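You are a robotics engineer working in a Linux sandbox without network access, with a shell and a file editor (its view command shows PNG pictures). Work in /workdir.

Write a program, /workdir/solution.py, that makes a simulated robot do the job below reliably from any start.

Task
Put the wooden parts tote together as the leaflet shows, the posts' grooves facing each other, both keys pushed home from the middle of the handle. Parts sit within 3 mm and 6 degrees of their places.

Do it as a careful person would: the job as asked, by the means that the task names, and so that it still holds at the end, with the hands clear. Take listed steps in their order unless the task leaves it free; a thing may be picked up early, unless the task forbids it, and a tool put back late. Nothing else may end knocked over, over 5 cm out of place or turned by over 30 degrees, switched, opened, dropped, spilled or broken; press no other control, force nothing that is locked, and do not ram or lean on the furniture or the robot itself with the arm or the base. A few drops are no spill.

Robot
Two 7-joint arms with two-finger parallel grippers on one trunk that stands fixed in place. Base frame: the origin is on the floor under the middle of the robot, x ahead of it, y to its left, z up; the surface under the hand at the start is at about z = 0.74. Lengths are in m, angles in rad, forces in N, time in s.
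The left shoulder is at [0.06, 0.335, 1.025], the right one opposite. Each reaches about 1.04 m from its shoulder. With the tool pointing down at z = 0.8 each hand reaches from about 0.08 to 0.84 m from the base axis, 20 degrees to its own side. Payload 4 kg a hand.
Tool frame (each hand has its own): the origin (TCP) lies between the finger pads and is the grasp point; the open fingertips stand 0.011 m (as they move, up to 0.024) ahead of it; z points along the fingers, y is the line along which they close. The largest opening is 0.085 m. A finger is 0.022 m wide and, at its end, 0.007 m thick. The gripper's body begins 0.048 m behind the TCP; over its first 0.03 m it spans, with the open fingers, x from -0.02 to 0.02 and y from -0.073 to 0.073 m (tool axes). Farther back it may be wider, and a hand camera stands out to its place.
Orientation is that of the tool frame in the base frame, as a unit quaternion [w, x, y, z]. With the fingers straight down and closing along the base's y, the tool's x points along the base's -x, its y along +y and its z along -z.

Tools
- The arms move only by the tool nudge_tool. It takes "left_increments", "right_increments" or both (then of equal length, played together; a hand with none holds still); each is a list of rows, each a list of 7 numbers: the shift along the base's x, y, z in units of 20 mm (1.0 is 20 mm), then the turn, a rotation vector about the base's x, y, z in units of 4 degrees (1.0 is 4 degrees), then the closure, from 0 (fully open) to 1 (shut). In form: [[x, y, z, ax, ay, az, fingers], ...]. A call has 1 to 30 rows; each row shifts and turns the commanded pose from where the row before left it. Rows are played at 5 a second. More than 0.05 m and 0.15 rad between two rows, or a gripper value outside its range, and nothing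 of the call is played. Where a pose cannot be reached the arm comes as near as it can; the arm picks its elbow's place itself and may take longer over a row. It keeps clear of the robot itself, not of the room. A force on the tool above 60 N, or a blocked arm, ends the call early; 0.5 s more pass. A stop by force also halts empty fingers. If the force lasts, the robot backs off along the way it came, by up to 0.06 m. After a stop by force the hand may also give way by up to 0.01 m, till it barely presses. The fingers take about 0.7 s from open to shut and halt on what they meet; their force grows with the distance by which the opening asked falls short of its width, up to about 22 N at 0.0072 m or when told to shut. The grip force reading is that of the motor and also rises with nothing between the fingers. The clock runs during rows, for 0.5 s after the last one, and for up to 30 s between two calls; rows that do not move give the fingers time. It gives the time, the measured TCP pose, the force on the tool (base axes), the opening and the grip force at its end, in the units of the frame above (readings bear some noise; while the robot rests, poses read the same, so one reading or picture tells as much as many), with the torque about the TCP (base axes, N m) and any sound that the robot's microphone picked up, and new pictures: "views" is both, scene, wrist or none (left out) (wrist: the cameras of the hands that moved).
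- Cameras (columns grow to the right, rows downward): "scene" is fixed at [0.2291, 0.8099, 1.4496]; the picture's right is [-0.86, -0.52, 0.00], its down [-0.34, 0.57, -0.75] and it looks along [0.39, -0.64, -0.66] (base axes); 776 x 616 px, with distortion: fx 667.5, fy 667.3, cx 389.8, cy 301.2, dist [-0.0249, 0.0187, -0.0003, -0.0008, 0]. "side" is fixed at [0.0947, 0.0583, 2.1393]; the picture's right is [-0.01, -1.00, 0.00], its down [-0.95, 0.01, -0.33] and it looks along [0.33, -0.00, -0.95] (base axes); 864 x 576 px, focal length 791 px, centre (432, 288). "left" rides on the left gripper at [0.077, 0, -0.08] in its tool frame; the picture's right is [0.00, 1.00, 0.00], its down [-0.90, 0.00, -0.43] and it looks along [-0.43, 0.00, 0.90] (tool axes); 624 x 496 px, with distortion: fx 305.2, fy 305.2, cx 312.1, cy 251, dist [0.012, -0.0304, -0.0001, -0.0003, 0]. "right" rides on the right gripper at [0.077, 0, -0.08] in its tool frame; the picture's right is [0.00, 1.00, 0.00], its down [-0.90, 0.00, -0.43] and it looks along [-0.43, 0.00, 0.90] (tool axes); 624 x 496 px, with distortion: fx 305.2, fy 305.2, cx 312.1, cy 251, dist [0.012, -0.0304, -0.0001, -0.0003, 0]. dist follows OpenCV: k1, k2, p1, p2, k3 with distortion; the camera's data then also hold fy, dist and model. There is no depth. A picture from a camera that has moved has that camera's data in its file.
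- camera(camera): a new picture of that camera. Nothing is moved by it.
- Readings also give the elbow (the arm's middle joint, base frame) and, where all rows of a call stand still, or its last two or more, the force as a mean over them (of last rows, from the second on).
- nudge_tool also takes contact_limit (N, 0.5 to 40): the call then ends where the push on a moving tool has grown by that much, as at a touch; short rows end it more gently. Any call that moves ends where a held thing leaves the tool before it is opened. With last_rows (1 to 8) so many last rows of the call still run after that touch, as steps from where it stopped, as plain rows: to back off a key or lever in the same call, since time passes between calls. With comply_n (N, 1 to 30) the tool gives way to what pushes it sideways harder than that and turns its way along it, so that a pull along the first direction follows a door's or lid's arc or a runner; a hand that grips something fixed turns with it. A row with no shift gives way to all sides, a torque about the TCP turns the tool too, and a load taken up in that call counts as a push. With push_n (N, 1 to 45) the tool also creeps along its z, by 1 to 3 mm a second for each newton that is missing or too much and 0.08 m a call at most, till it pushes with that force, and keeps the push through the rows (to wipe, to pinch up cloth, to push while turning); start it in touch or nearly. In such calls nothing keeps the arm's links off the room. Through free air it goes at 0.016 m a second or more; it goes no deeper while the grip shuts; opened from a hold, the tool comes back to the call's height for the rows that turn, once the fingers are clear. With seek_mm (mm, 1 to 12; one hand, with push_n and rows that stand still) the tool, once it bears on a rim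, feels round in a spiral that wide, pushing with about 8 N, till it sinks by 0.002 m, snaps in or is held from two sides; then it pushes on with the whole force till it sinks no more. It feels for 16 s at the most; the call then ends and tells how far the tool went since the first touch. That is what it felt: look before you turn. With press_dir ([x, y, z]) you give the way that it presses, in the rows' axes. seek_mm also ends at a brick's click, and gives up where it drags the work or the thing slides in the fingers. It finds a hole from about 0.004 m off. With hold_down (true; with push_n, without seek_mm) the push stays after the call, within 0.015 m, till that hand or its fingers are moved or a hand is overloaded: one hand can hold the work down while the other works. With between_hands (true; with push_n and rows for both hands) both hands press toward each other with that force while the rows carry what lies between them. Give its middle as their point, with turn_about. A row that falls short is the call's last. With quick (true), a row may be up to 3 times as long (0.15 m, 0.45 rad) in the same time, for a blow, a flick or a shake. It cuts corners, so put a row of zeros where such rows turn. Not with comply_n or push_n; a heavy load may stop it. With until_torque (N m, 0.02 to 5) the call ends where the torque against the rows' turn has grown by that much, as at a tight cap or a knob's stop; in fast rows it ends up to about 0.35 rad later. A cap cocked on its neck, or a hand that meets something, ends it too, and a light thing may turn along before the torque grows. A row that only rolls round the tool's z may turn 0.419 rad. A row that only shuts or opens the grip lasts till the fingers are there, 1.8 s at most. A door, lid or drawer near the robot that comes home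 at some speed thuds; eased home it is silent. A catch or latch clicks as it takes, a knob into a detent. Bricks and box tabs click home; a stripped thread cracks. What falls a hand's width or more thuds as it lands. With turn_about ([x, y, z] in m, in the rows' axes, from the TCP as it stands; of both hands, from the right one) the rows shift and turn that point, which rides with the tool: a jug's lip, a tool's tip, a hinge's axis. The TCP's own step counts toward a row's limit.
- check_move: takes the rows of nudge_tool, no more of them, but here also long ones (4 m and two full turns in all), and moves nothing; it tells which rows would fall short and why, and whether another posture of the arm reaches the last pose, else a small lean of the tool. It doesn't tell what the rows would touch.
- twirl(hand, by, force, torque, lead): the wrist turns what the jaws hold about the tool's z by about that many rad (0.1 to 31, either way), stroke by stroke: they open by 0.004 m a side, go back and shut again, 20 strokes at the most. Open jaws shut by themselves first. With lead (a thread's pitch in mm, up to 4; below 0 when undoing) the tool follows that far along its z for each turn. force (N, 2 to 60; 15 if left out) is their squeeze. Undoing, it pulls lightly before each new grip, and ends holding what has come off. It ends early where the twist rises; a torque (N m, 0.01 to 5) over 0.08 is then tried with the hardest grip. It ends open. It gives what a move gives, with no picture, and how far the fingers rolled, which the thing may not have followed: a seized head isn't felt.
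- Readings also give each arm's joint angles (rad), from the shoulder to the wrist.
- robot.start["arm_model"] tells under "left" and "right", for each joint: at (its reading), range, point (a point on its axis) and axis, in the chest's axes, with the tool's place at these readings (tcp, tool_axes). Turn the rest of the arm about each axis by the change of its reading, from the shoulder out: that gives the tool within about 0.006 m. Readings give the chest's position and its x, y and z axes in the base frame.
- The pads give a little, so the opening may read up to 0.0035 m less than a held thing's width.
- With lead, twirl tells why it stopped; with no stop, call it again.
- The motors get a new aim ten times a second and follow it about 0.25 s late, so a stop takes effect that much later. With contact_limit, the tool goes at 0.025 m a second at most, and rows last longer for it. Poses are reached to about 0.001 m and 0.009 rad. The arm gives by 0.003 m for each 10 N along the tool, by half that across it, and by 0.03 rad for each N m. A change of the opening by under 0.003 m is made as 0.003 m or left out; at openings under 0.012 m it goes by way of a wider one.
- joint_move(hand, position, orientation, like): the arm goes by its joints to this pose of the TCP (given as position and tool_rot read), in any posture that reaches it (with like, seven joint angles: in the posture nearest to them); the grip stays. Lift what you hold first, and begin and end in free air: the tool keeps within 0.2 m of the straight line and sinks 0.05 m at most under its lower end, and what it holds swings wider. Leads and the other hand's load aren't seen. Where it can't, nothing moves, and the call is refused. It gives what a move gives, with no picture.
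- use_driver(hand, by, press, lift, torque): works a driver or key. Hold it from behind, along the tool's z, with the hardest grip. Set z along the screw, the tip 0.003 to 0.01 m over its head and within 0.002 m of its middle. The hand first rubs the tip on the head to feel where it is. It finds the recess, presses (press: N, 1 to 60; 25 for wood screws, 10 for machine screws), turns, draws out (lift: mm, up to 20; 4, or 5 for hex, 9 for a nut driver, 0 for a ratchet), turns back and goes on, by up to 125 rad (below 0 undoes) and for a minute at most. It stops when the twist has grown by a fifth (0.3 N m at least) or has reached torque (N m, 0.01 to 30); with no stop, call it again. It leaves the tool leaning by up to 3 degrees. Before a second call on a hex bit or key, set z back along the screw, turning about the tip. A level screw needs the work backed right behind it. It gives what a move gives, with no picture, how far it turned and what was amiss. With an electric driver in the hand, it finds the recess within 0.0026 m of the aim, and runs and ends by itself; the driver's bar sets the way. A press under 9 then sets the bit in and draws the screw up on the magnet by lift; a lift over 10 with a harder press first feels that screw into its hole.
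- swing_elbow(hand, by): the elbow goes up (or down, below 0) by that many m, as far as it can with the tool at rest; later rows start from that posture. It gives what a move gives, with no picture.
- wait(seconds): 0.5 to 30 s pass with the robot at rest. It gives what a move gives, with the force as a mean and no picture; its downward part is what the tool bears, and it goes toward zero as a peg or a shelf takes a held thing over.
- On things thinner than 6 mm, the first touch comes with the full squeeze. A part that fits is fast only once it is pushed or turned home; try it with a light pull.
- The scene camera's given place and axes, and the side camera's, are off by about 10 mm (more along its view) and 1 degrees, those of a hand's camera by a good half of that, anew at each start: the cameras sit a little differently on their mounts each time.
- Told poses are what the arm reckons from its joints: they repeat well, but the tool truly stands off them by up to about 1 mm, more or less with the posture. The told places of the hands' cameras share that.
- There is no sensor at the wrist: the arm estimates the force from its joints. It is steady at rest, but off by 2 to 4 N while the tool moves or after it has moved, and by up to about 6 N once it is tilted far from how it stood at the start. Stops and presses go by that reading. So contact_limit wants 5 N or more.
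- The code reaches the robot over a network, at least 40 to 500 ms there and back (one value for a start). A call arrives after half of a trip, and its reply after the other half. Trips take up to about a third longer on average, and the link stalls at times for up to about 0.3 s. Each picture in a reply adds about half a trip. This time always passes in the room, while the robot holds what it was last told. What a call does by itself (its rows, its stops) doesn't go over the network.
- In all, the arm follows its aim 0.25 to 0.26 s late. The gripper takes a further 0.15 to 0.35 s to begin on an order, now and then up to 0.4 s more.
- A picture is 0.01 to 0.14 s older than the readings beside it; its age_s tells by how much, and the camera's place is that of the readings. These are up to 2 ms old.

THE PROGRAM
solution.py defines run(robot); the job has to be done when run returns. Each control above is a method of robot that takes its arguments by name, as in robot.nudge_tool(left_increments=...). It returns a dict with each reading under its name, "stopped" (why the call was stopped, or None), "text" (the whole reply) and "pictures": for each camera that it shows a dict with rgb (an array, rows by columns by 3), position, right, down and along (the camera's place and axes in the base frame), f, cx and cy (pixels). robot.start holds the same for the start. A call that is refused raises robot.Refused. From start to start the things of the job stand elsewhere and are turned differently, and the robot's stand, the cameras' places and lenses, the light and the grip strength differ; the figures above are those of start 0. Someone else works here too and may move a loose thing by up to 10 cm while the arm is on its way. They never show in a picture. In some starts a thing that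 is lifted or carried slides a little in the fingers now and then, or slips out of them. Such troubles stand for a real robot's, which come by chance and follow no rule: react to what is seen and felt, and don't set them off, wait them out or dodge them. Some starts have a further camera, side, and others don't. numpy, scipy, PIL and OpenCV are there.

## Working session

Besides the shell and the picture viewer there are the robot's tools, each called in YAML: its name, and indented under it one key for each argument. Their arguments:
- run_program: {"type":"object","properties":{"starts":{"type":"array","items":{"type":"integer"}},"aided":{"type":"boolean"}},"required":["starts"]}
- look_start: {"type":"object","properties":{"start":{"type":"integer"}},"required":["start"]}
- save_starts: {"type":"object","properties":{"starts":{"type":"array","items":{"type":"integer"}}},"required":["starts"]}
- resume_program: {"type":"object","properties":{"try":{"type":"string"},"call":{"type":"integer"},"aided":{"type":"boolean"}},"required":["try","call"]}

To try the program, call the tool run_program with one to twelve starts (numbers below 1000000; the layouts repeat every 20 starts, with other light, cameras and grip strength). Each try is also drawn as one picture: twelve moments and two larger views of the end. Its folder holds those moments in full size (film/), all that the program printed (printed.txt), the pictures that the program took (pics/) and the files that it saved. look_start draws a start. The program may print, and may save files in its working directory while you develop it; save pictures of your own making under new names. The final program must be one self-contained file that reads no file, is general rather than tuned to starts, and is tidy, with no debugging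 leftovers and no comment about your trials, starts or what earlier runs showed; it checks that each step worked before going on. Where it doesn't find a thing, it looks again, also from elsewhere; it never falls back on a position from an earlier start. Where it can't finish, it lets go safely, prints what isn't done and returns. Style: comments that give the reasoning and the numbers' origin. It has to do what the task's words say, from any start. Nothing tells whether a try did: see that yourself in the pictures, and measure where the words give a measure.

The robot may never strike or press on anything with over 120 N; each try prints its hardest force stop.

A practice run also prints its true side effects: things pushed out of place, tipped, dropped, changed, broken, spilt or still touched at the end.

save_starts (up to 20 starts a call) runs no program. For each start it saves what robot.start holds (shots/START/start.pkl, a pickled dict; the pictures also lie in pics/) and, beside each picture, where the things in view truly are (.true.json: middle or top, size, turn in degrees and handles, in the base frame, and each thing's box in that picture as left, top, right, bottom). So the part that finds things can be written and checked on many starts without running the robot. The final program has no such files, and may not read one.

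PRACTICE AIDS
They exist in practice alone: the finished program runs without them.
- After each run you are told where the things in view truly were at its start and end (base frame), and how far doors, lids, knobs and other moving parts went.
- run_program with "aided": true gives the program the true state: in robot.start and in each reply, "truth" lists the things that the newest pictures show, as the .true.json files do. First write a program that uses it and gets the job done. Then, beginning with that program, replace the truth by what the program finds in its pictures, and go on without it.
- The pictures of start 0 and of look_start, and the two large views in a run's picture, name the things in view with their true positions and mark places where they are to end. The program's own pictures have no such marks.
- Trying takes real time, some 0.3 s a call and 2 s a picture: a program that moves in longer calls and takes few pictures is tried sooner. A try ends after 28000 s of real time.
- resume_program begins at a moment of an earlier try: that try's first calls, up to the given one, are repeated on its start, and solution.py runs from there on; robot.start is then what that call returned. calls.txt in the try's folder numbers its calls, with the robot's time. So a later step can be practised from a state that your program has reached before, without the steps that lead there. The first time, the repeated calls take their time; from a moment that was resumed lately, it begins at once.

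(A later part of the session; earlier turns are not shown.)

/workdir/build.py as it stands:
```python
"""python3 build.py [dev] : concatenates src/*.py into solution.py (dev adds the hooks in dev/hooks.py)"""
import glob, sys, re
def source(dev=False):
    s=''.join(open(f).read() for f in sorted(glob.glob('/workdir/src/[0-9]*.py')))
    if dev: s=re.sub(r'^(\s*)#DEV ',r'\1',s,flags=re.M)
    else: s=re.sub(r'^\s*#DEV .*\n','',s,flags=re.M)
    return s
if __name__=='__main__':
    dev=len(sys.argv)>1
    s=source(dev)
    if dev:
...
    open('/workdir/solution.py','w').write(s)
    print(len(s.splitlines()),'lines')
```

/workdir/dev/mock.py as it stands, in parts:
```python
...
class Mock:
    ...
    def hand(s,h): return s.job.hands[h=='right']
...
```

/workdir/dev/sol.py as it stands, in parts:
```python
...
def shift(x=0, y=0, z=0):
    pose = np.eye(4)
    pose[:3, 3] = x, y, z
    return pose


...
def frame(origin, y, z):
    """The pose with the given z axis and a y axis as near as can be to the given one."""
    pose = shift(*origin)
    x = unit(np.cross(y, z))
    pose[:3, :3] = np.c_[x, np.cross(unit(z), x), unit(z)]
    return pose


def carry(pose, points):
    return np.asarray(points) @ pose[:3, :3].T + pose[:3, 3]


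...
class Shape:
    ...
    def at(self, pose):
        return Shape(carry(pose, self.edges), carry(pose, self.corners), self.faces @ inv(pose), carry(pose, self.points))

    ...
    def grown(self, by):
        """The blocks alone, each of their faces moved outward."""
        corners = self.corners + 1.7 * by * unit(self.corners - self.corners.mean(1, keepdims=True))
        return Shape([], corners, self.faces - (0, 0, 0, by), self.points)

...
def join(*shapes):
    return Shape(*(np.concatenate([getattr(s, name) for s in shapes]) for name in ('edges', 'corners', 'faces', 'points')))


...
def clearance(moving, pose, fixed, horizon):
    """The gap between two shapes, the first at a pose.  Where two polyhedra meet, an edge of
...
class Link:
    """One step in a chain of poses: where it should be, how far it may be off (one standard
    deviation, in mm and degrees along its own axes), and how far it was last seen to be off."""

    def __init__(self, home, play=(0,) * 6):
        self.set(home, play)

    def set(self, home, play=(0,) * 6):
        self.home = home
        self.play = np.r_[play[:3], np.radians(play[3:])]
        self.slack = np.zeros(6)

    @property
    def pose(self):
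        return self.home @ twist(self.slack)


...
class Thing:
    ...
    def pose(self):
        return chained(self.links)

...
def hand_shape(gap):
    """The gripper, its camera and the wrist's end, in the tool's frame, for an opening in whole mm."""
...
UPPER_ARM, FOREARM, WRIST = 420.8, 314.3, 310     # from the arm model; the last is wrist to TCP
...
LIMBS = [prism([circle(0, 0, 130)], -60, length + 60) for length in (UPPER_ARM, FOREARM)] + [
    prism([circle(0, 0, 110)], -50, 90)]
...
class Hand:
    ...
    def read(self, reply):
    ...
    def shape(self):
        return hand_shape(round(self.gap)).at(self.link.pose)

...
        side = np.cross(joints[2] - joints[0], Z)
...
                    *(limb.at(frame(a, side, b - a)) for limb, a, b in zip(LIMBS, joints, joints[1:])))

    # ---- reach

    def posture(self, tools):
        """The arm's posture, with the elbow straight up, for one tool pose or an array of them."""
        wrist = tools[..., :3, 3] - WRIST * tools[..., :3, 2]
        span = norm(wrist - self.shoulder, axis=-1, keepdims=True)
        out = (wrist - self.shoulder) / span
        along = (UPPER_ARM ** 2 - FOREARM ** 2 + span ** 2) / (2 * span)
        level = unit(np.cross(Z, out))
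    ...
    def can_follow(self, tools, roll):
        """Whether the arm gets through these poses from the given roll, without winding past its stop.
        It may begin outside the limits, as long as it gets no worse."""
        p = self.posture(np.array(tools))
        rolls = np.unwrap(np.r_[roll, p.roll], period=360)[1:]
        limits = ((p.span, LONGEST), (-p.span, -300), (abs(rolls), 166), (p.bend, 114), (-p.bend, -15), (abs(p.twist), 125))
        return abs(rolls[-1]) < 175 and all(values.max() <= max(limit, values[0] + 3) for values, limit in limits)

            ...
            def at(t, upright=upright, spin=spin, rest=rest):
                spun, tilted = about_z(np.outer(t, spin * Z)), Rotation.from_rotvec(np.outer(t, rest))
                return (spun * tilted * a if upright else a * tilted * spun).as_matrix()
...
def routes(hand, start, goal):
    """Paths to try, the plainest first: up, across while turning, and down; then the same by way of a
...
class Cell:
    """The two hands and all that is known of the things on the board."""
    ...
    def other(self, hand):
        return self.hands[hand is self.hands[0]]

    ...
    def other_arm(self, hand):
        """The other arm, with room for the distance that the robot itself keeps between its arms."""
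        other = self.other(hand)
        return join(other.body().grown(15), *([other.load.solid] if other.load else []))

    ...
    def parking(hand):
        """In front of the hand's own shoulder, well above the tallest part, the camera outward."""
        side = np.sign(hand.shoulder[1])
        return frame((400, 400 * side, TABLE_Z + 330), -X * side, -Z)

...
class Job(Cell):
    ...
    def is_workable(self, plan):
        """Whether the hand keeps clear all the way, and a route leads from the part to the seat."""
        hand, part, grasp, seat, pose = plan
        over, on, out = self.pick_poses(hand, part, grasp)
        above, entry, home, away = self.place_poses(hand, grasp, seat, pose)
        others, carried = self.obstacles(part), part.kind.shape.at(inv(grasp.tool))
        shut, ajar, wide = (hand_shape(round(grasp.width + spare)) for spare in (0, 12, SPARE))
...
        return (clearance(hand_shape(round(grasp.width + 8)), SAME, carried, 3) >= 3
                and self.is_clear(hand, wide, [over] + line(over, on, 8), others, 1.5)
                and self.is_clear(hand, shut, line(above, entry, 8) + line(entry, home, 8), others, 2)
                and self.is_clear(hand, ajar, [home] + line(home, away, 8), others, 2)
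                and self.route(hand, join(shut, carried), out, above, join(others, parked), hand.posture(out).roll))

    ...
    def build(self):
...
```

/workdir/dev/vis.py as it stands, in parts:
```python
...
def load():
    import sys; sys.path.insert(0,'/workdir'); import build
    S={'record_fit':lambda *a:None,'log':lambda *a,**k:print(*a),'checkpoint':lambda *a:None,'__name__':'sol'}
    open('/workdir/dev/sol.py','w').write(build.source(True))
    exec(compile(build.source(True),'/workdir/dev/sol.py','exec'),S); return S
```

```bash
cd /workdir/src && python3 - <<'E'
s=open('30_arm.py').read()
a=s.index('    @property\n    def body'); b=s.index('    # ---- reach')
s=s[:a]+'''    def body(self, tool=None):
        """The whole arm, as it stands or as it would at a tool pose."""
        tool, elbow = (self.tool, self.elbow) if tool is None else (tool, self.posture(tool).elbow)
        joints = self.shoulder, elbow, carry(tool, -WRIST * Z), tool[:3, 3]
        side = np.cross(joints[2] - joints[0], Z)
        return join(hand_shape(round(self.gap)).at(tool),
                    *(limb.at(frame(a, side, b - a)) for limb, a, b in zip(LIMBS, joints, joints[1:])))

'''+s[b:]
open('30_arm.py','w').write(s)
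s=open('40_cell.py').read()
s=s.replace("other.body.grown(15)","other.body().grown(15)")
open('40_cell.py','w').write(s)
s=open('50_job.py').read()
s=s.replace("        parked = self.parking(self.other(hand))\n","        parked = self.other(hand).body(self.parking(self.other(hand))).grown(25)\n")
s=s.replace("join(others, hand_shape(85).at(parked))","join(others, parked)")
open('50_job.py','w').write(s)
E
cd ../dev && cat > hooks.py <<'E'
# ---- development hooks (never in the final file)
import pickle as _pk, io as _io, time as _time, traceback as _tb, base64 as _b64, zlib as _zl
_LOG = open('log.txt', 'w'); _FITS = open('fits.pkl', 'wb'); _N = [0, 0.0, None]
np.set_printoptions(suppress=True, linewidth=200, legacy='1.25')
def log(*a, level=1):
    print(f'{_N[0]:4d} {_N[1]:6.1f}', *a, file=_LOG, flush=True)
class _P(_pk.Pickler):
    def persistent_id(self, o):
        if isinstance(o, _Robot): return ('robot',)
        if isinstance(o, dict) and 'rgb' in o and 'serial' in o: return ('pic', o['serial'], {k: v for k, v in o.items() if k != 'rgb'}, o['rgb'].shape)
        if isinstance(o, np.ndarray) and o.ndim >= 2 and o.shape[0] > 400 and o.shape[1] > 400: return ('none',)
        if id(o) in _IDS: return ('g', _IDS[id(o)])
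_IDS = {id(v): k for k, v in globals().items() if k[0] != '_' and (isinstance(v, (Kind, Shape)) or isinstance(v, type) and v.__module__ == Link.__module__)}
def _dump(o):
    f = _io.BytesIO(); _P(f).dump(o); return _zl.compress(f.getvalue(), 1)
def record_fit(views, things, reaches, only):
    _pk.dump((_N[0], _dump((views, things, reaches, only))), _FITS); _FITS.flush()
def checkpoint(job):
    open(f'state_{_N[0]}.pkl', 'wb').write(_dump(job))
class _Robot:
    def __init__(s, r):
        s.r = r; s.Refused = r.Refused; s.start = r.start
        for c, p in s.start.get('pictures', {}).items(): p['serial'] = f'000_{c}'
    def __getattr__(s, name):
        def f(**k):
            _N[0] += 1
            r = getattr(s.r, name)(**k); _N[1] = r.get('time_s', _N[1]); _N[2] = r
            for c, p in r.get('pictures', {}).items(): p['serial'] = f'{_N[0]:03d}_{c}'
            if r.get('sound') or 'sound' in r.get('text', '') or 'heard' in r.get('text', ''): log('SOUND', [l for l in r['text'].splitlines() if 'sound' in l or 'heard' in l])
            if r.get('stopped') and 'contact_limit' not in k: log('TEXT', r['text'][:400])
            return r
        return f
class _U(_pk.Unpickler):
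    def persistent_load(self, p):
        if p[0] == 'robot': return self.robot
        if p[0] == 'pic': return dict(p[2], rgb=np.zeros(p[3], np.uint8))
        if p[0] == 'g': return globals()[p[1]]
_Job = Job
def Job(robot):
    if 'state' not in OPTS: return _Job(robot)
    u = _U(_io.BytesIO(_zl.decompress(_b64.b64decode(OPTS['state'])))); u.robot = robot
    _N[0] = int(OPTS['call']); job = u.load()
    return job
_IDS[id(_Job)] = '_Job'
_run = run
def run(robot):
    t = _time.time()
    try:
        if 'extra' in OPTS: exec(OPTS['extra'], globals())
        _run(_Robot(robot))
    except Exception:
        log(_tb.format_exc()); print(_tb.format_exc()[-800:])
    log('END real', round(_time.time() - t), 'cpu', round(_time.process_time()))
E
cd .. && python3 - <<'E'
s=open('build.py').read()
s=s.replace("""        s+='\\n\\nOPTS='+repr(dict(a.split('=',1) for a in sys.argv[2:]))+'\\n'""","""        o=dict(a.split('=',1) for a in sys.argv[2:])
        if 'state' in o:
            import base64
            o['call']=re.search(r'state_(\\d+)',o['state'])[1]; o['state']=base64.b64encode(open(o['state'],'rb').read()).decode()
        if 'extra' in o: o['extra']=open(o['extra']).read()
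        s+='\\n\\nOPTS='+repr(o)+'\\n'""")
s=s.replace("    open('/workdir/dev/sol.py','w').write(source(True)+'\\ndef log(*a,**k):\\n    if VERBOSE: print(*a)\\nVERBOSE=True\\n')\n","")
open('build.py','w').write(s)
E
cd dev; timeout 300 python3 mock.py -1 0; cd ..; python3 build.py dev
```

```text
left [-215.  280.  316.] [-0. -0. -1.] [-0. -1.  0.] [np.float64(496.0), np.float64(-0.0), np.float64(78.0), np.float64(101.0)] 50.0 50.0 40.0
right [ 100. -354.  183.] [-0.    0.71 -0.71] [0.   0.71 0.71] [np.float64(681.0), np.float64(44.0), np.float64(87.0), np.float64(-107.0)] 50.0 4.0 40.0
start 0 [615. 120.] FAIL the right hand has no clear way <module> build fill place travel follow calls 98 rows 966 pics 54 cpu 9
1452 lines
```

```bash
cd /workdir; wc -l src/* solution.py; cd dev; cat > t4.py <<'E'
import sys; sys.argv=['x','-1']
exec(open('mock.py').read())
r0=Cell.route
def route(self,hand,shape,start,goal,obstacles,roll):
    p=r0(self,hand,shape,start,goal,obstacles,roll)
    if abs(start[2,3]-937)<3: print(hand.name,start[:3,3].round(1),goal[:3,3].round(1),round(roll),[clearance(shape,e,obstacles,17).round(1) for e in(start,goal)],p and (len(p),p[len(p)//2][:3,3].round()), sum(hand.can_follow(q,roll) for q in routes(hand,start,goal)))
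    return p
Cell.route=route
s,k,keys=starts.load(0); m=Mock(s); job=m.job=Job(m); job.rough_board=lambda:shift(*k,754)
try: job.build()
except Trouble as e: print(e)
E
python3 t4.py
```

```text
   213 src/00_geometry.py
   140 src/10_kit.py
   310 src/20_vision.py
   197 src/30_arm.py
   235 src/40_cell.py
   301 src/50_job.py
  1452 solution.py
  2848 total
left [610.9 332.2 936.4] [465.6 280.4 924.6] -48 [np.float64(17.0), np.float64(17.0)] (16, array([528., 303., 930.])) 55
right [543.2  60.  936.4] [ 400. -400. 1070.] -121 [np.float64(17.0), np.float64(17.0)] (20, array([ 464., -196., 1011.])) 60
right [ 715.  -233.6  936.9] [ 606.4  225.  1044.9] -107 [np.float64(4.4), np.float64(7.0)] (29, array([ 670.,  -45., 1125.])) 78
the right hand has no clear way
```

run_program:
  starts: [9]

```text
start 9: the program ran to its end; ended at 81 s after 30 calls; force stops 0; side effects: none; picture: runs/006_start9/film.png
truly, at the start (base frame, m): grooved post middle [0.385, -0.17, 0.807], turned -90.0 degrees; grooved post middle [0.385, -0.23, 0.807], turned 0.0 degrees; grooved post middle [0.385, -0.29, 0.807], turned -90.0 degrees; grooved post middle [0.385, -0.35, 0.807], turned -180.0 degrees; long divider middle [0.615, 0.305, 0.787], turned -90.0 degrees; tall end panel middle [0.615, -0.185, 0.839], turned -90.0 degrees; side panel middle [0.56, 0.305, 0.793], turned -90.0 degrees; top rail middle [0.435, 0.305, 0.766], turned -90.0 degrees; handle key middle [0.486, -0.295, 0.762], turned 0.0 degrees; tall end panel middle [0.615, -0.325, 0.839], turned -90.0 degrees; side panel middle [0.505, 0.305, 0.793], turned -90.0 degrees; top rail middle [0.375, 0.305, 0.766], turned -90.0 degrees; handle key middle [0.486, -0.355, 0.762], turned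 0.0 degrees; short divider middle [0.55, -0.185, 0.784], turned -90.0 degrees; short divider middle [0.55, -0.325, 0.784], turned -90.0 degrees; short divider middle [0.485, -0.185, 0.784], turned -90.0 degrees
truly, at the end (base frame, m): grooved post middle [0.385, -0.17, 0.807], turned -90.0 degrees; grooved post middle [0.385, -0.23, 0.807], turned 0.0 degrees; grooved post middle [0.429, -0.269, 0.771], turned -62.0 degrees; grooved post middle [0.385, -0.35, 0.807], turned -180.0 degrees; long divider middle [0.615, 0.305, 0.787], turned -90.0 degrees; tall end panel middle [0.615, -0.185, 0.839], turned -90.0 degrees; side panel middle [0.56, 0.305, 0.793], turned -90.0 degrees; top rail middle [0.435, 0.305, 0.766], turned -90.0 degrees; handle key middle [0.486, -0.295, 0.762], turned 0.0 degrees; tall end panel middle [0.615, -0.325, 0.839], turned -90.0 degrees; side panel middle [0.505, 0.305, 0.793], turned -90.0 degrees; top rail middle [0.375, 0.305, 0.766], turned -90.0 degrees; handle key middle [0.486, -0.355, 0.762], turned 0.0 degrees; short divider middle [0.55, -0.185, 0.784], turned -90.0 degrees; short divider middle [0.55, -0.325, 0.784], turned -90.0 degrees; short divider middle [0.485, -0.185, 0.784], turned -90.0 degrees
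Not done: stopped in row 5 (right hand): the held thing left the tool; the commanded pose is now the measured one
```

```bash
cd /workdir; cut -c1-250 runs/006_start9/log.txt; ls runs/006_start9 runs/006_start9/pics | head -50 | tr '\n' ' '
```

```text
   1    2.7    raised elbow right 27 swivel -12
   3   12.3    play right 42  err [-1.3 -0.5  0.4] 0.23 F [-2.2  0.9  1.5] gap 85.2 swivel 2 roll -99 
   4   15.3    play left 12  err [-0.5 -0.1  0.1] 0.24 F [-0.6  0.3  1.4] gap 85.2 swivel -1 roll 105 
   6   19.3    play left 16  err [-0.2 -0.2  0.3] 0.16 F [-1.3 -0.5  1. ] gap 85.2 swivel 7 roll 12 
   8   23.2    play left 16  err [0.1 0.1 0.1] 0.19 F [0.  1.1 0.2] gap 85.2 swivel 25 roll -75 
   9   24.6    raised elbow left 19 swivel 14
  11   28.4    play left 15  err [-0.2  0.3 -0.1] 0.31 F [-0.8 -1.  -0.1] gap 85.2 swivel 9 roll -105 
  14   36.5    play left 34  err [ 0.3  1.4 -0.1] 0.3 F [-0.3 -0.3  0.9] gap 85.2 swivel 0 roll 101 
  15   39.1    play right 10  err [-0.6 -0.1 -0.5] 0.33 F [-2.4  1.4 -1.1] gap 85.2 swivel 9 roll -64 
  17   43.1    play right 16  err [-0.8 -0.4 -0.3] 0.15 F [-0.6 -0.2  0.6] gap 85.2 swivel -3 roll 63 
  19   47.2    play right 17  err [ 0.3 -0.7  1.1] 0.38 F [-1.6  3.   1. ] gap 85.2 swivel -6 roll 89 
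  22   57.0    play right 42  err [-0.7 -1.3  1.3] 0.49 F [-0.2 -0.7  0.8] gap 85.2 swivel 13 roll -101 
  23   57.0 view 633 750 [15.336 -4.926 -5.341 -0.02  -0.01  -0.002]
  23   57.0 view 877 983 [18.153 16.248 -5.042 -0.019 -0.009 -0.003]
  23   57.0 view 729 876 [ -1.495  18.008 -10.94   -0.019  -0.011  -0.   ]
  23   57.0 view 772 831 [-7.913  4.586  1.14  -0.02  -0.009 -0.001]
  23   57.0 view 551 578 [-6.032 10.737 -4.532  0.004  0.004 -0.002]
  23   57.0 view 740 801 [11.874 18.562  1.16   0.004  0.001 -0.003]
  23   57.0 view 155 160 [22.351 -0.098 -5.829  0.001  0.003 -0.002]
  23   57.0 view 863 914 [ 3.479 -8.424 -3.049  0.006  0.003  0.   ]
  23   57.0 kit [514.522  20.111 754.007  -0.     -0.      0.002] ('left', array([ 5.12, -4.6 , -6.28]), array([-0.55,  1.08,  0.33])) ('right', array([ 5.6 , -4.82, -8.14]), array([ 0.19, -0.14, -0.26]))
  23   57.0 arm slack [[ 0.08  0.04 -0.35 -0.06 -0.05 -0.05]
 [ 0.22 -0.02  0.03  0.04  0.06 -0.05]
 [-0.17 -0.06  0.22  0.05 -0.01  0.07]
 [-0.08  0.07  0.08 -0.07 -0.01  0.03]
 [-0.11  0.01 -0.09 -0.02  0.02 -0.  ]
 [ 0.04 -0.22  0.04 -0.01 -0.04 -0.07]
 [ 0.06  0.07 -0.04 -0.07  0.03 -0.05]
 [ 0.06  0.17  0.04  0.11 -0.01  0.12]]
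  23   57.0 grooves [ 42. -50.  17. 124.] -90
  23   57.0 grooves [93. 67. 36. 57.] 0
  23   57.0 grooves [45. 24. 45. 62.] -90
  23   57.0 grooves [ 7. 44. 59. 31.] 180
  23   57.0 PLAN post [ 60. 105.] right from [-130. -310.] tool z [ 0.   -0.21 -0.98] at [ 0.  2. 92.]
  24   66.4    play right 1  err [-0.4 -0.8  0.8] 0.32 F [-0.1 -0.6  0.8] gap 42.4 swivel 13 roll -101 
  25   73.0    play right 30  err [-0.8  0.5  0.2] 0.1 F [-2.9  0.5  0.4] gap 42.4 swivel -3 roll 2 
  26   73.0   pick look 61 68 [ 0.09 -0.2   0.01] [0.02 0.08 0.  ] arm [ 0.39  0.26 -0.33]
  27   75.8    play right 9 {'contact_limit': 10} err [0.4 0.7 0. ] 0.2 F [-1.7  1.7 -0.6] gap 42.4 swivel -3 roll 1 
  28   77.6    play right 1  err [0.4 0.5 0.2] 0.15 F [-1.6  1.8 -0.4] gap 22.1 swivel -3 roll 1 
  29   79.2    play right 5 {'contact_limit': 20} err [ 0.1  0.  -0.2] 0.11 F [-1.9  3.4 -1.1] gap 22.1 swivel -3 roll 2 
  30   80.8 TEXT time_s: 80.8
left_position: [0.4003, 0.4015, 1.0697]
left_tool_rot: [-0.001, 0.708, -0.706, 0.002]
left_contact_force: [-1.0, 0.7, 0.4]
left_moment: [-0.02, -0.2, -0.04]
left_finger_gap: 0.0852
left_finger_force: 0.1
left_joint angles: [-0.133, 0.091, 0.091, 1.688, -0.012, 1.36, 1.792]
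left_elbow: [0.097, 0.34, 1.4441]
right_position: [0.3868, -0.2895, 0.9618]
right_tool_rot: [0.0, 0.995, 0.0, -0.
  30   80.8    play right 27  err [-187.6 -412.4   70.1] 89.92 F [-2.4  1.1 -0.9] gap 0.0 swivel -3 roll 4 stopped in row 5 (right hand): the held thing left the tool; the commanded pose is now the measured one
  30   80.8 END real 72 cpu 11
runs/006_start9: calls.txt film film.png fits.pkl log.txt pics printed.txt solution.py state_23.pkl  runs/006_start9/pics: 000_left.json 000_left.png 000_right.json 000_right.png 000_scene.json 000_scene.png 000_side.json 000_side.png 007_left.json 007_left.png 009_left.json 009_left.png 013_left.json 013_left.png 016_left.json 016_left.png 021_right.json 021_right.png 024_right.json 024_right.png 026_right.json 026_right.png 030_right.json 030_right.png 035_right.json 035_right.png 
```

View /workdir/runs/006_start9/film.png

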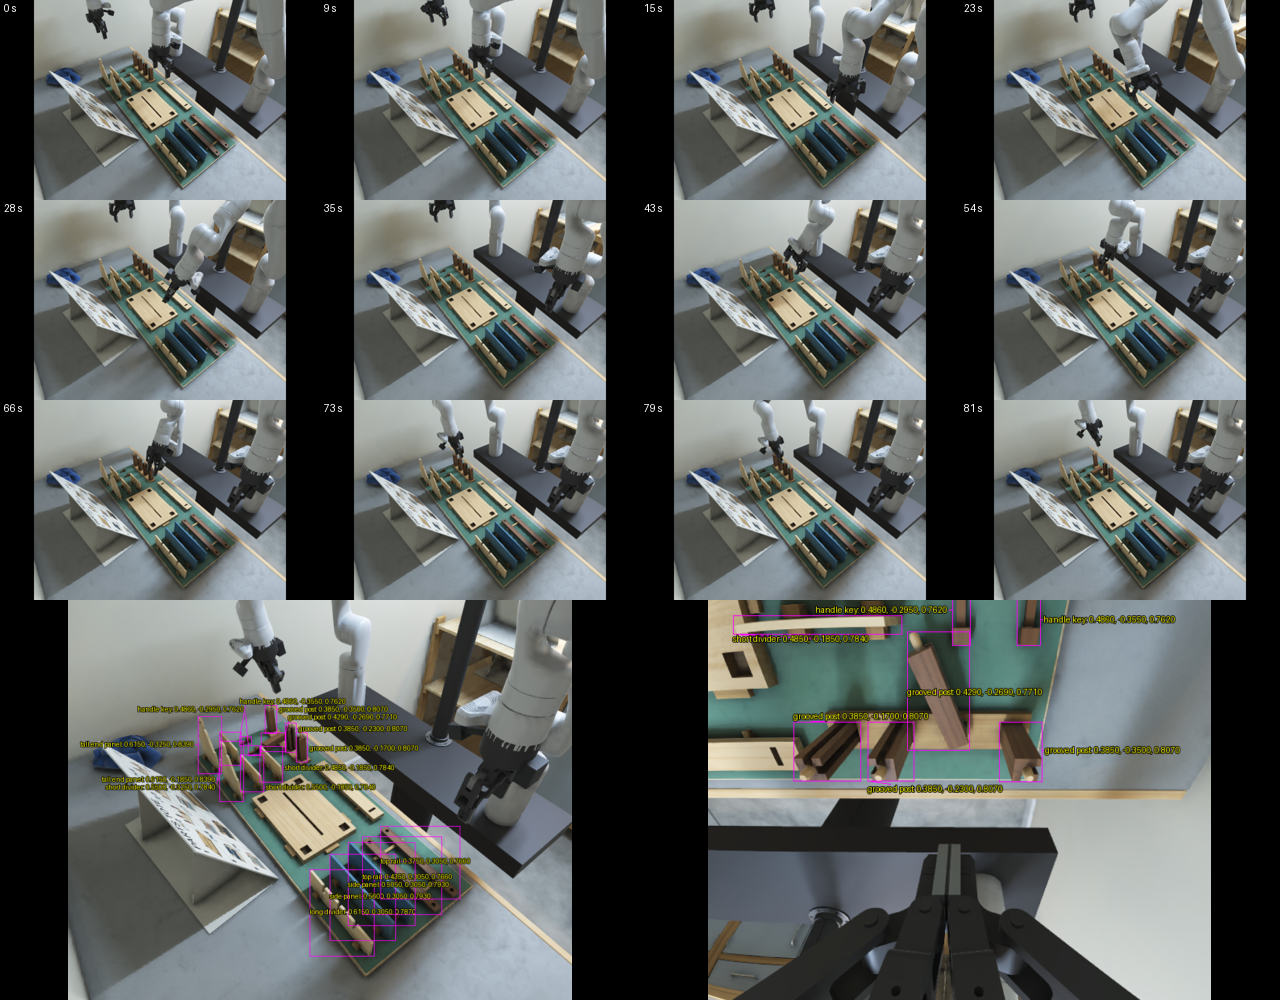

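```bash
cd /workdir; ls; wc -l src/*.py dev/*.py; cat build.py; cat src/00_geometry.py src/10_kit.py
```

```text
build.py
crop.py
dev
dump2.py
dumpstarts.py
lib0.py
mont.py
pics
runs
shots
solution.py
src
start0
tri.py
v
   213 src/00_geometry.py
   140 src/10_kit.py
   310 src/20_vision.py
   197 src/30_arm.py
   235 src/40_cell.py
   301 src/50_job.py
    26 dev/f1.py
    14 dev/f2.py
    14 dev/f3.py
    19 dev/f4.py
    71 dev/fitdims.py
    63 dev/geo.py
    53 dev/hooks.py
    42 dev/mock.py
    51 dev/motiontest.py
    56 dev/pmodel.py
  1396 dev/sol.py
    10 dev/starts.py
    25 dev/t1.py
    15 dev/t2.py
    14 dev/t3.py
    11 dev/t4.py
    13 dev/t5.py
    29 dev/vis.py
  3318 total
"""python3 build.py [dev] : concatenates src/*.py into solution.py (dev adds the hooks in dev/hooks.py)"""
import glob, sys, re
def source(dev=False):
    s=''.join(open(f).read() for f in sorted(glob.glob('/workdir/src/[0-9]*.py')))
    if dev: s=re.sub(r'^(\s*)#DEV ',r'\1',s,flags=re.M)
    else: s=re.sub(r'^\s*#DEV .*\n','',s,flags=re.M)
    return s
if __name__=='__main__':
    dev=len(sys.argv)>1
    s=source(dev)
    if dev:
        o=dict(a.split('=',1) for a in sys.argv[2:])
        if 'state' in o:
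            import base64
            o['call']=re.search(r'state_(\d+)',o['state'])[1]; o['state']=base64.b64encode(open(o['state'],'rb').read()).decode()
        if 'extra' in o: o['extra']=open(o['extra']).read()
        s+='\n\nOPTS='+repr(o)+'\n'+open('/workdir/dev/hooks.py').read()
    open('/workdir/solution.py','w').write(s)
    print(len(s.splitlines()),'lines')
"""Builds the wooden parts tote in the leaflet's order, with two arms.

The kit is known as a set of solids.  The hands' cameras are calibrated on it, and every
part is found, and then set into its joint, by fitting the edges of those solids to the
pictures: one hand carries the part while the other holds its camera on the joint.

Lengths are in mm.  A pose is a 4 x 4 matrix; unless said otherwise, in the robot's base frame.
"""
import functools
import itertools
from collections import namedtuple

import cv2
import numpy as np
from scipy.spatial import cKDTree
from scipy.spatial.transform import Rotation

inv, norm = np.linalg.inv, np.linalg.norm
X, Y, Z = np.eye(3)
SAME = np.eye(4)


class Trouble(Exception):
    """A step went wrong; the message says how."""


# ---------------------------------------------------------------- poses

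def unit(v):
    return v / np.maximum(norm(v, axis=-1, keepdims=True), 1e-12)


def twist(v):
    """The pose made of a shift v[:3] and a rotation vector v[3:]."""
    pose = np.eye(4)
    pose[:3, :3] = cv2.Rodrigues(np.array(v[3:], float))[0]
    pose[:3, 3] = v[:3]
    return pose


def untwist(pose):
    return np.r_[pose[:3, 3], Rotation.from_matrix(pose[:3, :3]).as_rotvec()]


def shift(x=0, y=0, z=0):
    pose = np.eye(4)
    pose[:3, 3] = x, y, z
    return pose


def turn(axis, degrees, about=(0, 0, 0)):
    pose = twist(np.r_[0, 0, 0, unit(axis) * np.radians(degrees)])
    pose[:3, 3] = about - pose[:3, :3] @ about
    return pose


def frame(origin, y, z):
    """The pose with the given z axis and a y axis as near as can be to the given one."""
    pose = shift(*origin)
    x = unit(np.cross(y, z))
    pose[:3, :3] = np.c_[x, np.cross(unit(z), x), unit(z)]
    return pose


def carry(pose, points):
    return np.asarray(points) @ pose[:3, :3].T + pose[:3, 3]


def apart(a, b):
    """How far two poses are from each other, in mm and in degrees."""
    v = untwist(inv(a) @ b)
    return norm(v[:3]), np.degrees(norm(v[3:]))


def line(a, b, step=25, angle=7):
    """Evenly spaced poses from a (left out) to b."""
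    length, degrees = apart(a, b)
    n = int(max(1, np.ceil(length / step), np.ceil(degrees / angle)))
    v = untwist(inv(a) @ b)
    return [a @ twist(v * k / n) for k in range(1, n + 1)]


# ---------------------------------------------------------------- solids

class Shape:
    """Edges, to be seen in pictures; convex blocks and points along their edges, to keep clear of.

    A block has eight corners and three pairs of opposite faces.  A face is a plane
    (n, d) with n . p + d > 0 outside.
    """

    def __init__(self, edges, corners, faces, points):
        self.edges = np.reshape(edges, (-1, 2, 3))
        self.corners = np.reshape(corners, (-1, 8, 3))
        self.faces = np.reshape(faces, (-1, 6, 4))
        self.points = np.reshape(points, (-1, 3))

    def at(self, pose):
        return Shape(carry(pose, self.edges), carry(pose, self.corners), self.faces @ inv(pose), carry(pose, self.points))

    def with_edges(self, edges=()):
        return Shape(edges, self.corners, self.faces, self.points)

    def grown(self, by):
        """The blocks alone, each of their faces moved outward."""
        corners = self.corners + 1.7 * by * unit(self.corners - self.corners.mean(1, keepdims=True))
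        return Shape([], corners, self.faces - (0, 0, 0, by), self.points)

    def bounds(self):
        return self.corners.min(1), self.corners.max(1)

    def distance(self, points, horizon):
        """Each point's distance from the blocks (below 0 inside), up to the horizon."""
        low, high = self.bounds
        out = np.full(len(points), float(horizon))
        blocks = np.flatnonzero(((points.max(0) > low - horizon) & (points.min(0) < high + horizon)).all(1))
        near = np.ones((len(points), len(blocks)), bool)
        for k in range(3):
            near &= points[:, k, None] > low[blocks, k] - horizon
            near &= points[:, k, None] < high[blocks, k] + horizon
        i, j = np.nonzero(near)
        faces = self.faces[blocks[j]]
        out_by = np.einsum('nfk,nk->nf', faces[..., :3], points[i]) + faces[..., 3]
        out_by = np.maximum(out_by[:, ::2], out_by[:, 1::2])
        np.minimum.at(out, i, norm(np.maximum(out_by, 0), axis=1) + np.minimum(out_by.max(1), 0))
        return out


def join(*shapes):
    return Shape(*(np.concatenate([getattr(s, name) for s in shapes]) for name in ('edges', 'corners', 'faces', 'points')))


def prism(loops, low, high):
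    """The outline loops[0] in x and y, less the holes loops[1:], from z = low to high."""
    sides = [(a, b) for loop in loops for a, b in zip(loop, loop[1:] + loop[:1])]
    edges = [e for a, b in sides
             for e in ([(*a, low), (*b, low)], [(*a, high), (*b, high)], [(*a, low), (*a, high)])]
    corners, faces = [], []
    levels = sorted({round(y, 6) for loop in loops for _, y in loop})
    # Between two levels that have a corner on them the outline falls into trapezoids.
    for y0, y1 in zip(levels, levels[1:]):
        middle = (y0 + y1) / 2
        cuts = []
        for a, b in sides:
            if (a[1] - middle) * (b[1] - middle) < 0:
                slope = (b[0] - a[0]) / (b[1] - a[1])
                cuts.append((a[0] + slope * (middle - a[1]), slope))
        cuts.sort()
        for (x0, k0), (x1, k1) in zip(cuts[::2], cuts[1::2]):
            corners.append([(x + k * (y - middle), y, z)
                            for x, k in ((x0, k0), (x1, k1)) for y in (y0, y1) for z in (low, high)])
            planes = np.array([[-1, k0, 0, x0 - k0 * middle], [1, -k1, 0, k1 * middle - x1],
                               [0, -1, 0, y0], [0, 1, 0, -y1], [0, 0, -1, low], [0, 0, 1, -high]])
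            faces.append(planes / norm(planes[:, :3], axis=1, keepdims=True))
    # With points 6 mm apart along the edges, no panel is thin enough to pass between them.
    points = np.concatenate([np.linspace(a, b, int(norm(np.subtract(b, a)) / 6) + 2) for a, b in edges])
    return Shape(edges, corners, faces, np.unique(points.round(3), axis=0))


def rectangle(x, y, width, length):
    return [(x + i * width / 2, y + j * length / 2) for i, j in ((-1, -1), (1, -1), (1, 1), (-1, 1))]


def circle(x, y, diameter, sides=8):
    angles = (np.arange(sides) + 0.5) * 2 * np.pi / sides
    radius = diameter / 2 / np.cos(np.pi / sides)
    return [(x + radius * np.cos(a), y + radius * np.sin(a)) for a in angles]


def mirrored(half):
    return half + [(-u, v) for u, v in half[::-1]]


def box(x, y, width, length, low, high):
    return prism([rectangle(x, y, width, length)], low, high)


def sheet(loops, thickness):
    """A plate with its outline in y and z, and its thickness along x."""
    return prism(loops, -thickness / 2, thickness / 2).at(frame((0, 0, 0), Z, X))


def clearance(moving, pose, fixed, horizon):
    """The gap between two shapes, the first at a pose.  Where two polyhedra meet, an edge of
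    one enters the other, so it is enough to try the edges of each against the other."""
    mine = carry(pose, moving.points)
    near = ((fixed.points > mine.min(0) - horizon) & (fixed.points < mine.max(0) + horizon)).all(1)
    gap = fixed.distance(mine, horizon).min()
    if near.any():
        gap = min(gap, moving.distance(carry(inv(pose), fixed.points[near]), horizon).min())
    return gap


class Link:
    """One step in a chain of poses: where it should be, how far it may be off (one standard
    deviation, in mm and degrees along its own axes), and how far it was last seen to be off."""

    def __init__(self, home, play=(0,) * 6):
        self.set(home, play)

    def set(self, home, play=(0,) * 6):
        self.home = home
        self.play = np.r_[play[:3], np.radians(play[3:])]
        self.slack = np.zeros(6)

    @property
    def pose(self):
        return self.home @ twist(self.slack)


def chained(links):
    return functools.reduce(np.matmul, [link.pose for link in links], SAME)


# ---------------------------------------------------------------- the kit
# All sizes are measured on the kit.  A part's origin is the middle of its underside and its
# length runs along y.  The kit's origin is on the mat, under the middle of the tote's base,
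# with x away from the robot.

PALE, WALNUT, BLUE, MAT, UNKNOWN = range(5)
TABLE_Z = 740
BOARD = 14            # the thickness of the board that the kit is laid out on
FLOOR = 18            # the top of the base
CORNER = (60, 105)    # the posts' places on the base
POST_TOP = 94         # a post's shoulder; its dowel stands 13 mm higher
SIGNS = (1, -1)


def base_shape():
    sockets = [rectangle(i * CORNER[0], j * CORNER[1], 22.5, 22.5) for i in SIGNS for j in SIGNS]
    groove = rectangle(0, 0, 6.6, 184.7)
    outline = rectangle(0, 0, 164, 254)
    edges = join(prism([outline], 0, FLOOR), prism(sockets, 4, FLOOR), prism([groove], 11.5, FLOOR)).edges
    solid = join(prism([outline, groove] + sockets, 0, FLOOR), prism([outline], 0, 4), prism([groove], 0, 11.5))
    return solid.with_edges(edges)


def post_shape():
    """The grooves face +x and +y."""
    s, g, d = 10.9, 3.65, 4.6
    outline = [(-s, -s), (s, -s), (s, -g), (d, -g), (d, g), (s, g), (s, s), (g, s), (g, d), (-g, d), (-g, s), (-s, s)]
    return join(prism([outline], 0, POST_TOP), prism([circle(0, 0, 8)], POST_TOP, 107).with_edges())


def long_divider_shape():
    slots = [(y + u, z) for y in (51, 0, -51)
             for u, z in ((4.8, 65.9), (3.5, 63.2), (3.5, 35.5), (-3.5, 35.5), (-3.5, 63.2), (-4.8, 65.9))]
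    end = [(92, 0), (92, 6.5), (101.4, 6.5), (101.4, 65.9)]
    return sheet([end + slots + [(-u, v) for u, v in end[::-1]]], 5.8)


def rail_shape():
    bar = box(0, 0, 21.8, 236, 0, 8.9)
    rims = [prism([circle(0, j * CORNER[1], 9.1, 12)], 0, 8.9).edges[1::3] for j in SIGNS]
    return bar.with_edges(np.concatenate([bar.edges] + rims))


def key_shape():
    """The shank points along +y, flush with the underside; the origin is under the head's face."""
    return join(box(0, -6.3, 15.7, 12.6, 0, 15.8), box(0, 12.6, 7.6, 25.2, 0, 7.6))


Kind = namedtuple('Kind', 'name shape colour')
BASE = Kind('base', base_shape(), PALE)
POST = Kind('post', post_shape(), WALNUT)
LONG = Kind('long divider', long_divider_shape(), PALE)
END = Kind('end panel', sheet([mirrored([(54.4, 0), (54.4, 78.8), (45.1, 78.8), (19, 138), (10.9, 138),
                                         (10.9, 166.9), (9.5, 169.9)]), rectangle(0, 154.5, 9.4, 10.2)], 5.8), PALE)
SIDE = Kind('side panel', sheet([rectangle(0, 39.4, 198.8, 78.8)], 5.8), BLUE)
SHORT = Kind('short divider', sheet([mirrored([(3.6, 31), (3.6, 2.7), (4.9, 0), (56.3, 0), (56.3, 59.5)])], 5.8), PALE)
RAIL = Kind('top rail', rail_shape(), WALNUT)
HANDLE = Kind('handle', prism([rectangle(0, 0, 36, 264)] + [rectangle(0, j * CORNER[1], 23, 7.1) for j in SIGNS], 0, 12), PALE)
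KEY = Kind('key', key_shape(), WALNUT)

# Where the board's racks hold the parts: x, y and z, and for a panel how far from its middle
# the two pairs of blocks stand that keep it upright.
RACKED = [(POST, -130, -190 - 60 * i, 0, None) for i in range(4)] + [
    (LONG, 100, 285, 0, 70), (END, 100, -205, 0, 35), (END, 100, -345, 0, 35),
    (SIDE, 45, 285, 0, 70), (SIDE, -10, 285, 0, 70),
    (SHORT, 35, -205, 0, 35), (SHORT, 35, -345, 0, 35), (SHORT, -30, -205, 0, 35),
    (RAIL, -80, 285, 8, None), (RAIL, -140, 285, 8, None), (HANDLE, -155, 0, 8, None)]


def fixture_shape():
    """All the pale wood that is fixed to the board: stops, bearers, blocks and the posts' rack."""
    stops = [box(i * 88, j * 76.2, 9.7, 39.7, 0, 7.8) for i in SIGNS for j in SIGNS]
    stops += [box(0, j * 133, 39.7, 9.7, 0, 7.8) for j in SIGNS]
    bearers = [box(x, y + j * 70, length, 7.7, 0, 7.8)
               for x, y, length in ((-155, 0, 49.7), (-110, 285, 99.5)) for j in SIGNS]
    blocks = [box(x + i * 8.5, y + j * spread, 10, 15.5, 0, 13.6)
              for _, x, y, _, spread in RACKED if spread for i in SIGNS for j in SIGNS]
    holes = [rectangle(x, y, 24, 24) for kind, x, y, _, _ in RACKED if kind is POST]
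    return join(*stops, *bearers, *blocks, prism([rectangle(-130, -280, 40, 220)] + holes, 0, 10))


FIXTURES = Kind('fixtures', fixture_shape(), PALE)
# The mat's own rim is too close to the board's for its edges to be told apart.
GREEN_MAT = Kind('mat', box(-23.6, 0, 343, 814, -BOARD, 0).with_edges(), MAT)

# What the arms keep out of besides the kit: the table, the wall beyond the board's right end,
# and the leaflet, which leans back from the board's far edge.
ROOM = join(box(300, 0, 1200, 2400, -200, -BOARD), box(0, -770, 2000, 200, -200, 1200),
            prism([[(150, -BOARD), (450, -BOARD), (450, 280), (280, 280)]], -600, 600).at(turn(X, 90))).with_edges()


class Thing:
    """A part or a piece of the board.  Its pose is the product of a chain of links."""

    def __init__(self, kind, *links):
        self.kind, self.links = kind, links
        self.seat = None

    @property
    def pose(self):
        return chained(self.links)

    @property
    def solid(self):
        return self.kind.shape.at(self.pose)

    @property
    def own(self):
        """The link that moves this thing alone."""
        return [link for link in self.links if link.play.any()][-1]


# ---------------------------------------------------------------- the hands' shape

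WIDEST = 85.2
PAD_LENGTH, PAD_WIDTH = 37.5, 22
# The camera's nominal place in the tool's frame; its z looks ahead, x is the picture's right.
CAMERA = frame((77, 0, -80), np.array([-0.903, 0, -0.431]), np.array([-0.431, 0, 0.903]))


def fingertip(gap):
    """How far the tips stand ahead of the TCP: they swing on 57 mm links, from 11 to 24 mm."""
    return np.sqrt(57.15 ** 2 - (gap / 2 - 5) ** 2) - 32.9


@functools.cache
def hand_shape(gap):
    """The gripper, its camera and the wrist's end, in the tool's frame, for an opening in whole mm."""
    g, tip = gap / 2, fingertip(gap)
    knuckle = np.array([58, -66]) + np.array([8, -22]) * gap / WIDEST
    pad = [(g, tip), (g + 7.5, tip), (g + 9, tip - 22), (g + 14, tip - PAD_LENGTH), (g, tip - PAD_LENGTH)]
    follower = [(g + 1, tip - PAD_LENGTH), (g + 14, tip - 34), (g + 31, tip - 44), (g + 31, tip - 54), (g + 1, tip - 51)]
    inner = [(g + 1, tip - 44), (g + 14, tip - 50), (21, -96), (6, -90)]
    outer = [(g + 22, tip - 52), (g + 32, tip - 46), knuckle + (6, 3), knuckle + (4, -8), (30, -104), (30, -88), knuckle - (9, 0)]
    finger = join(sheet([pad], PAD_WIDTH), sheet([follower], 28), sheet([inner], 39), sheet([[tuple(p) for p in outer]], 16))
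    return join(finger, finger.at(turn(Z, 180)), box(0, 0, 40, 44, -84, -52), prism([circle(0, 0, 80)], -142, -82),
                box(65, 0, 62, 30, -122, -82), box(-42, 0, 24, 26, -120, -82),
                prism([circle(0, 0, 94)], -230, -142), box(55, 0, 70, 94, -185, -140)).with_edges()
```

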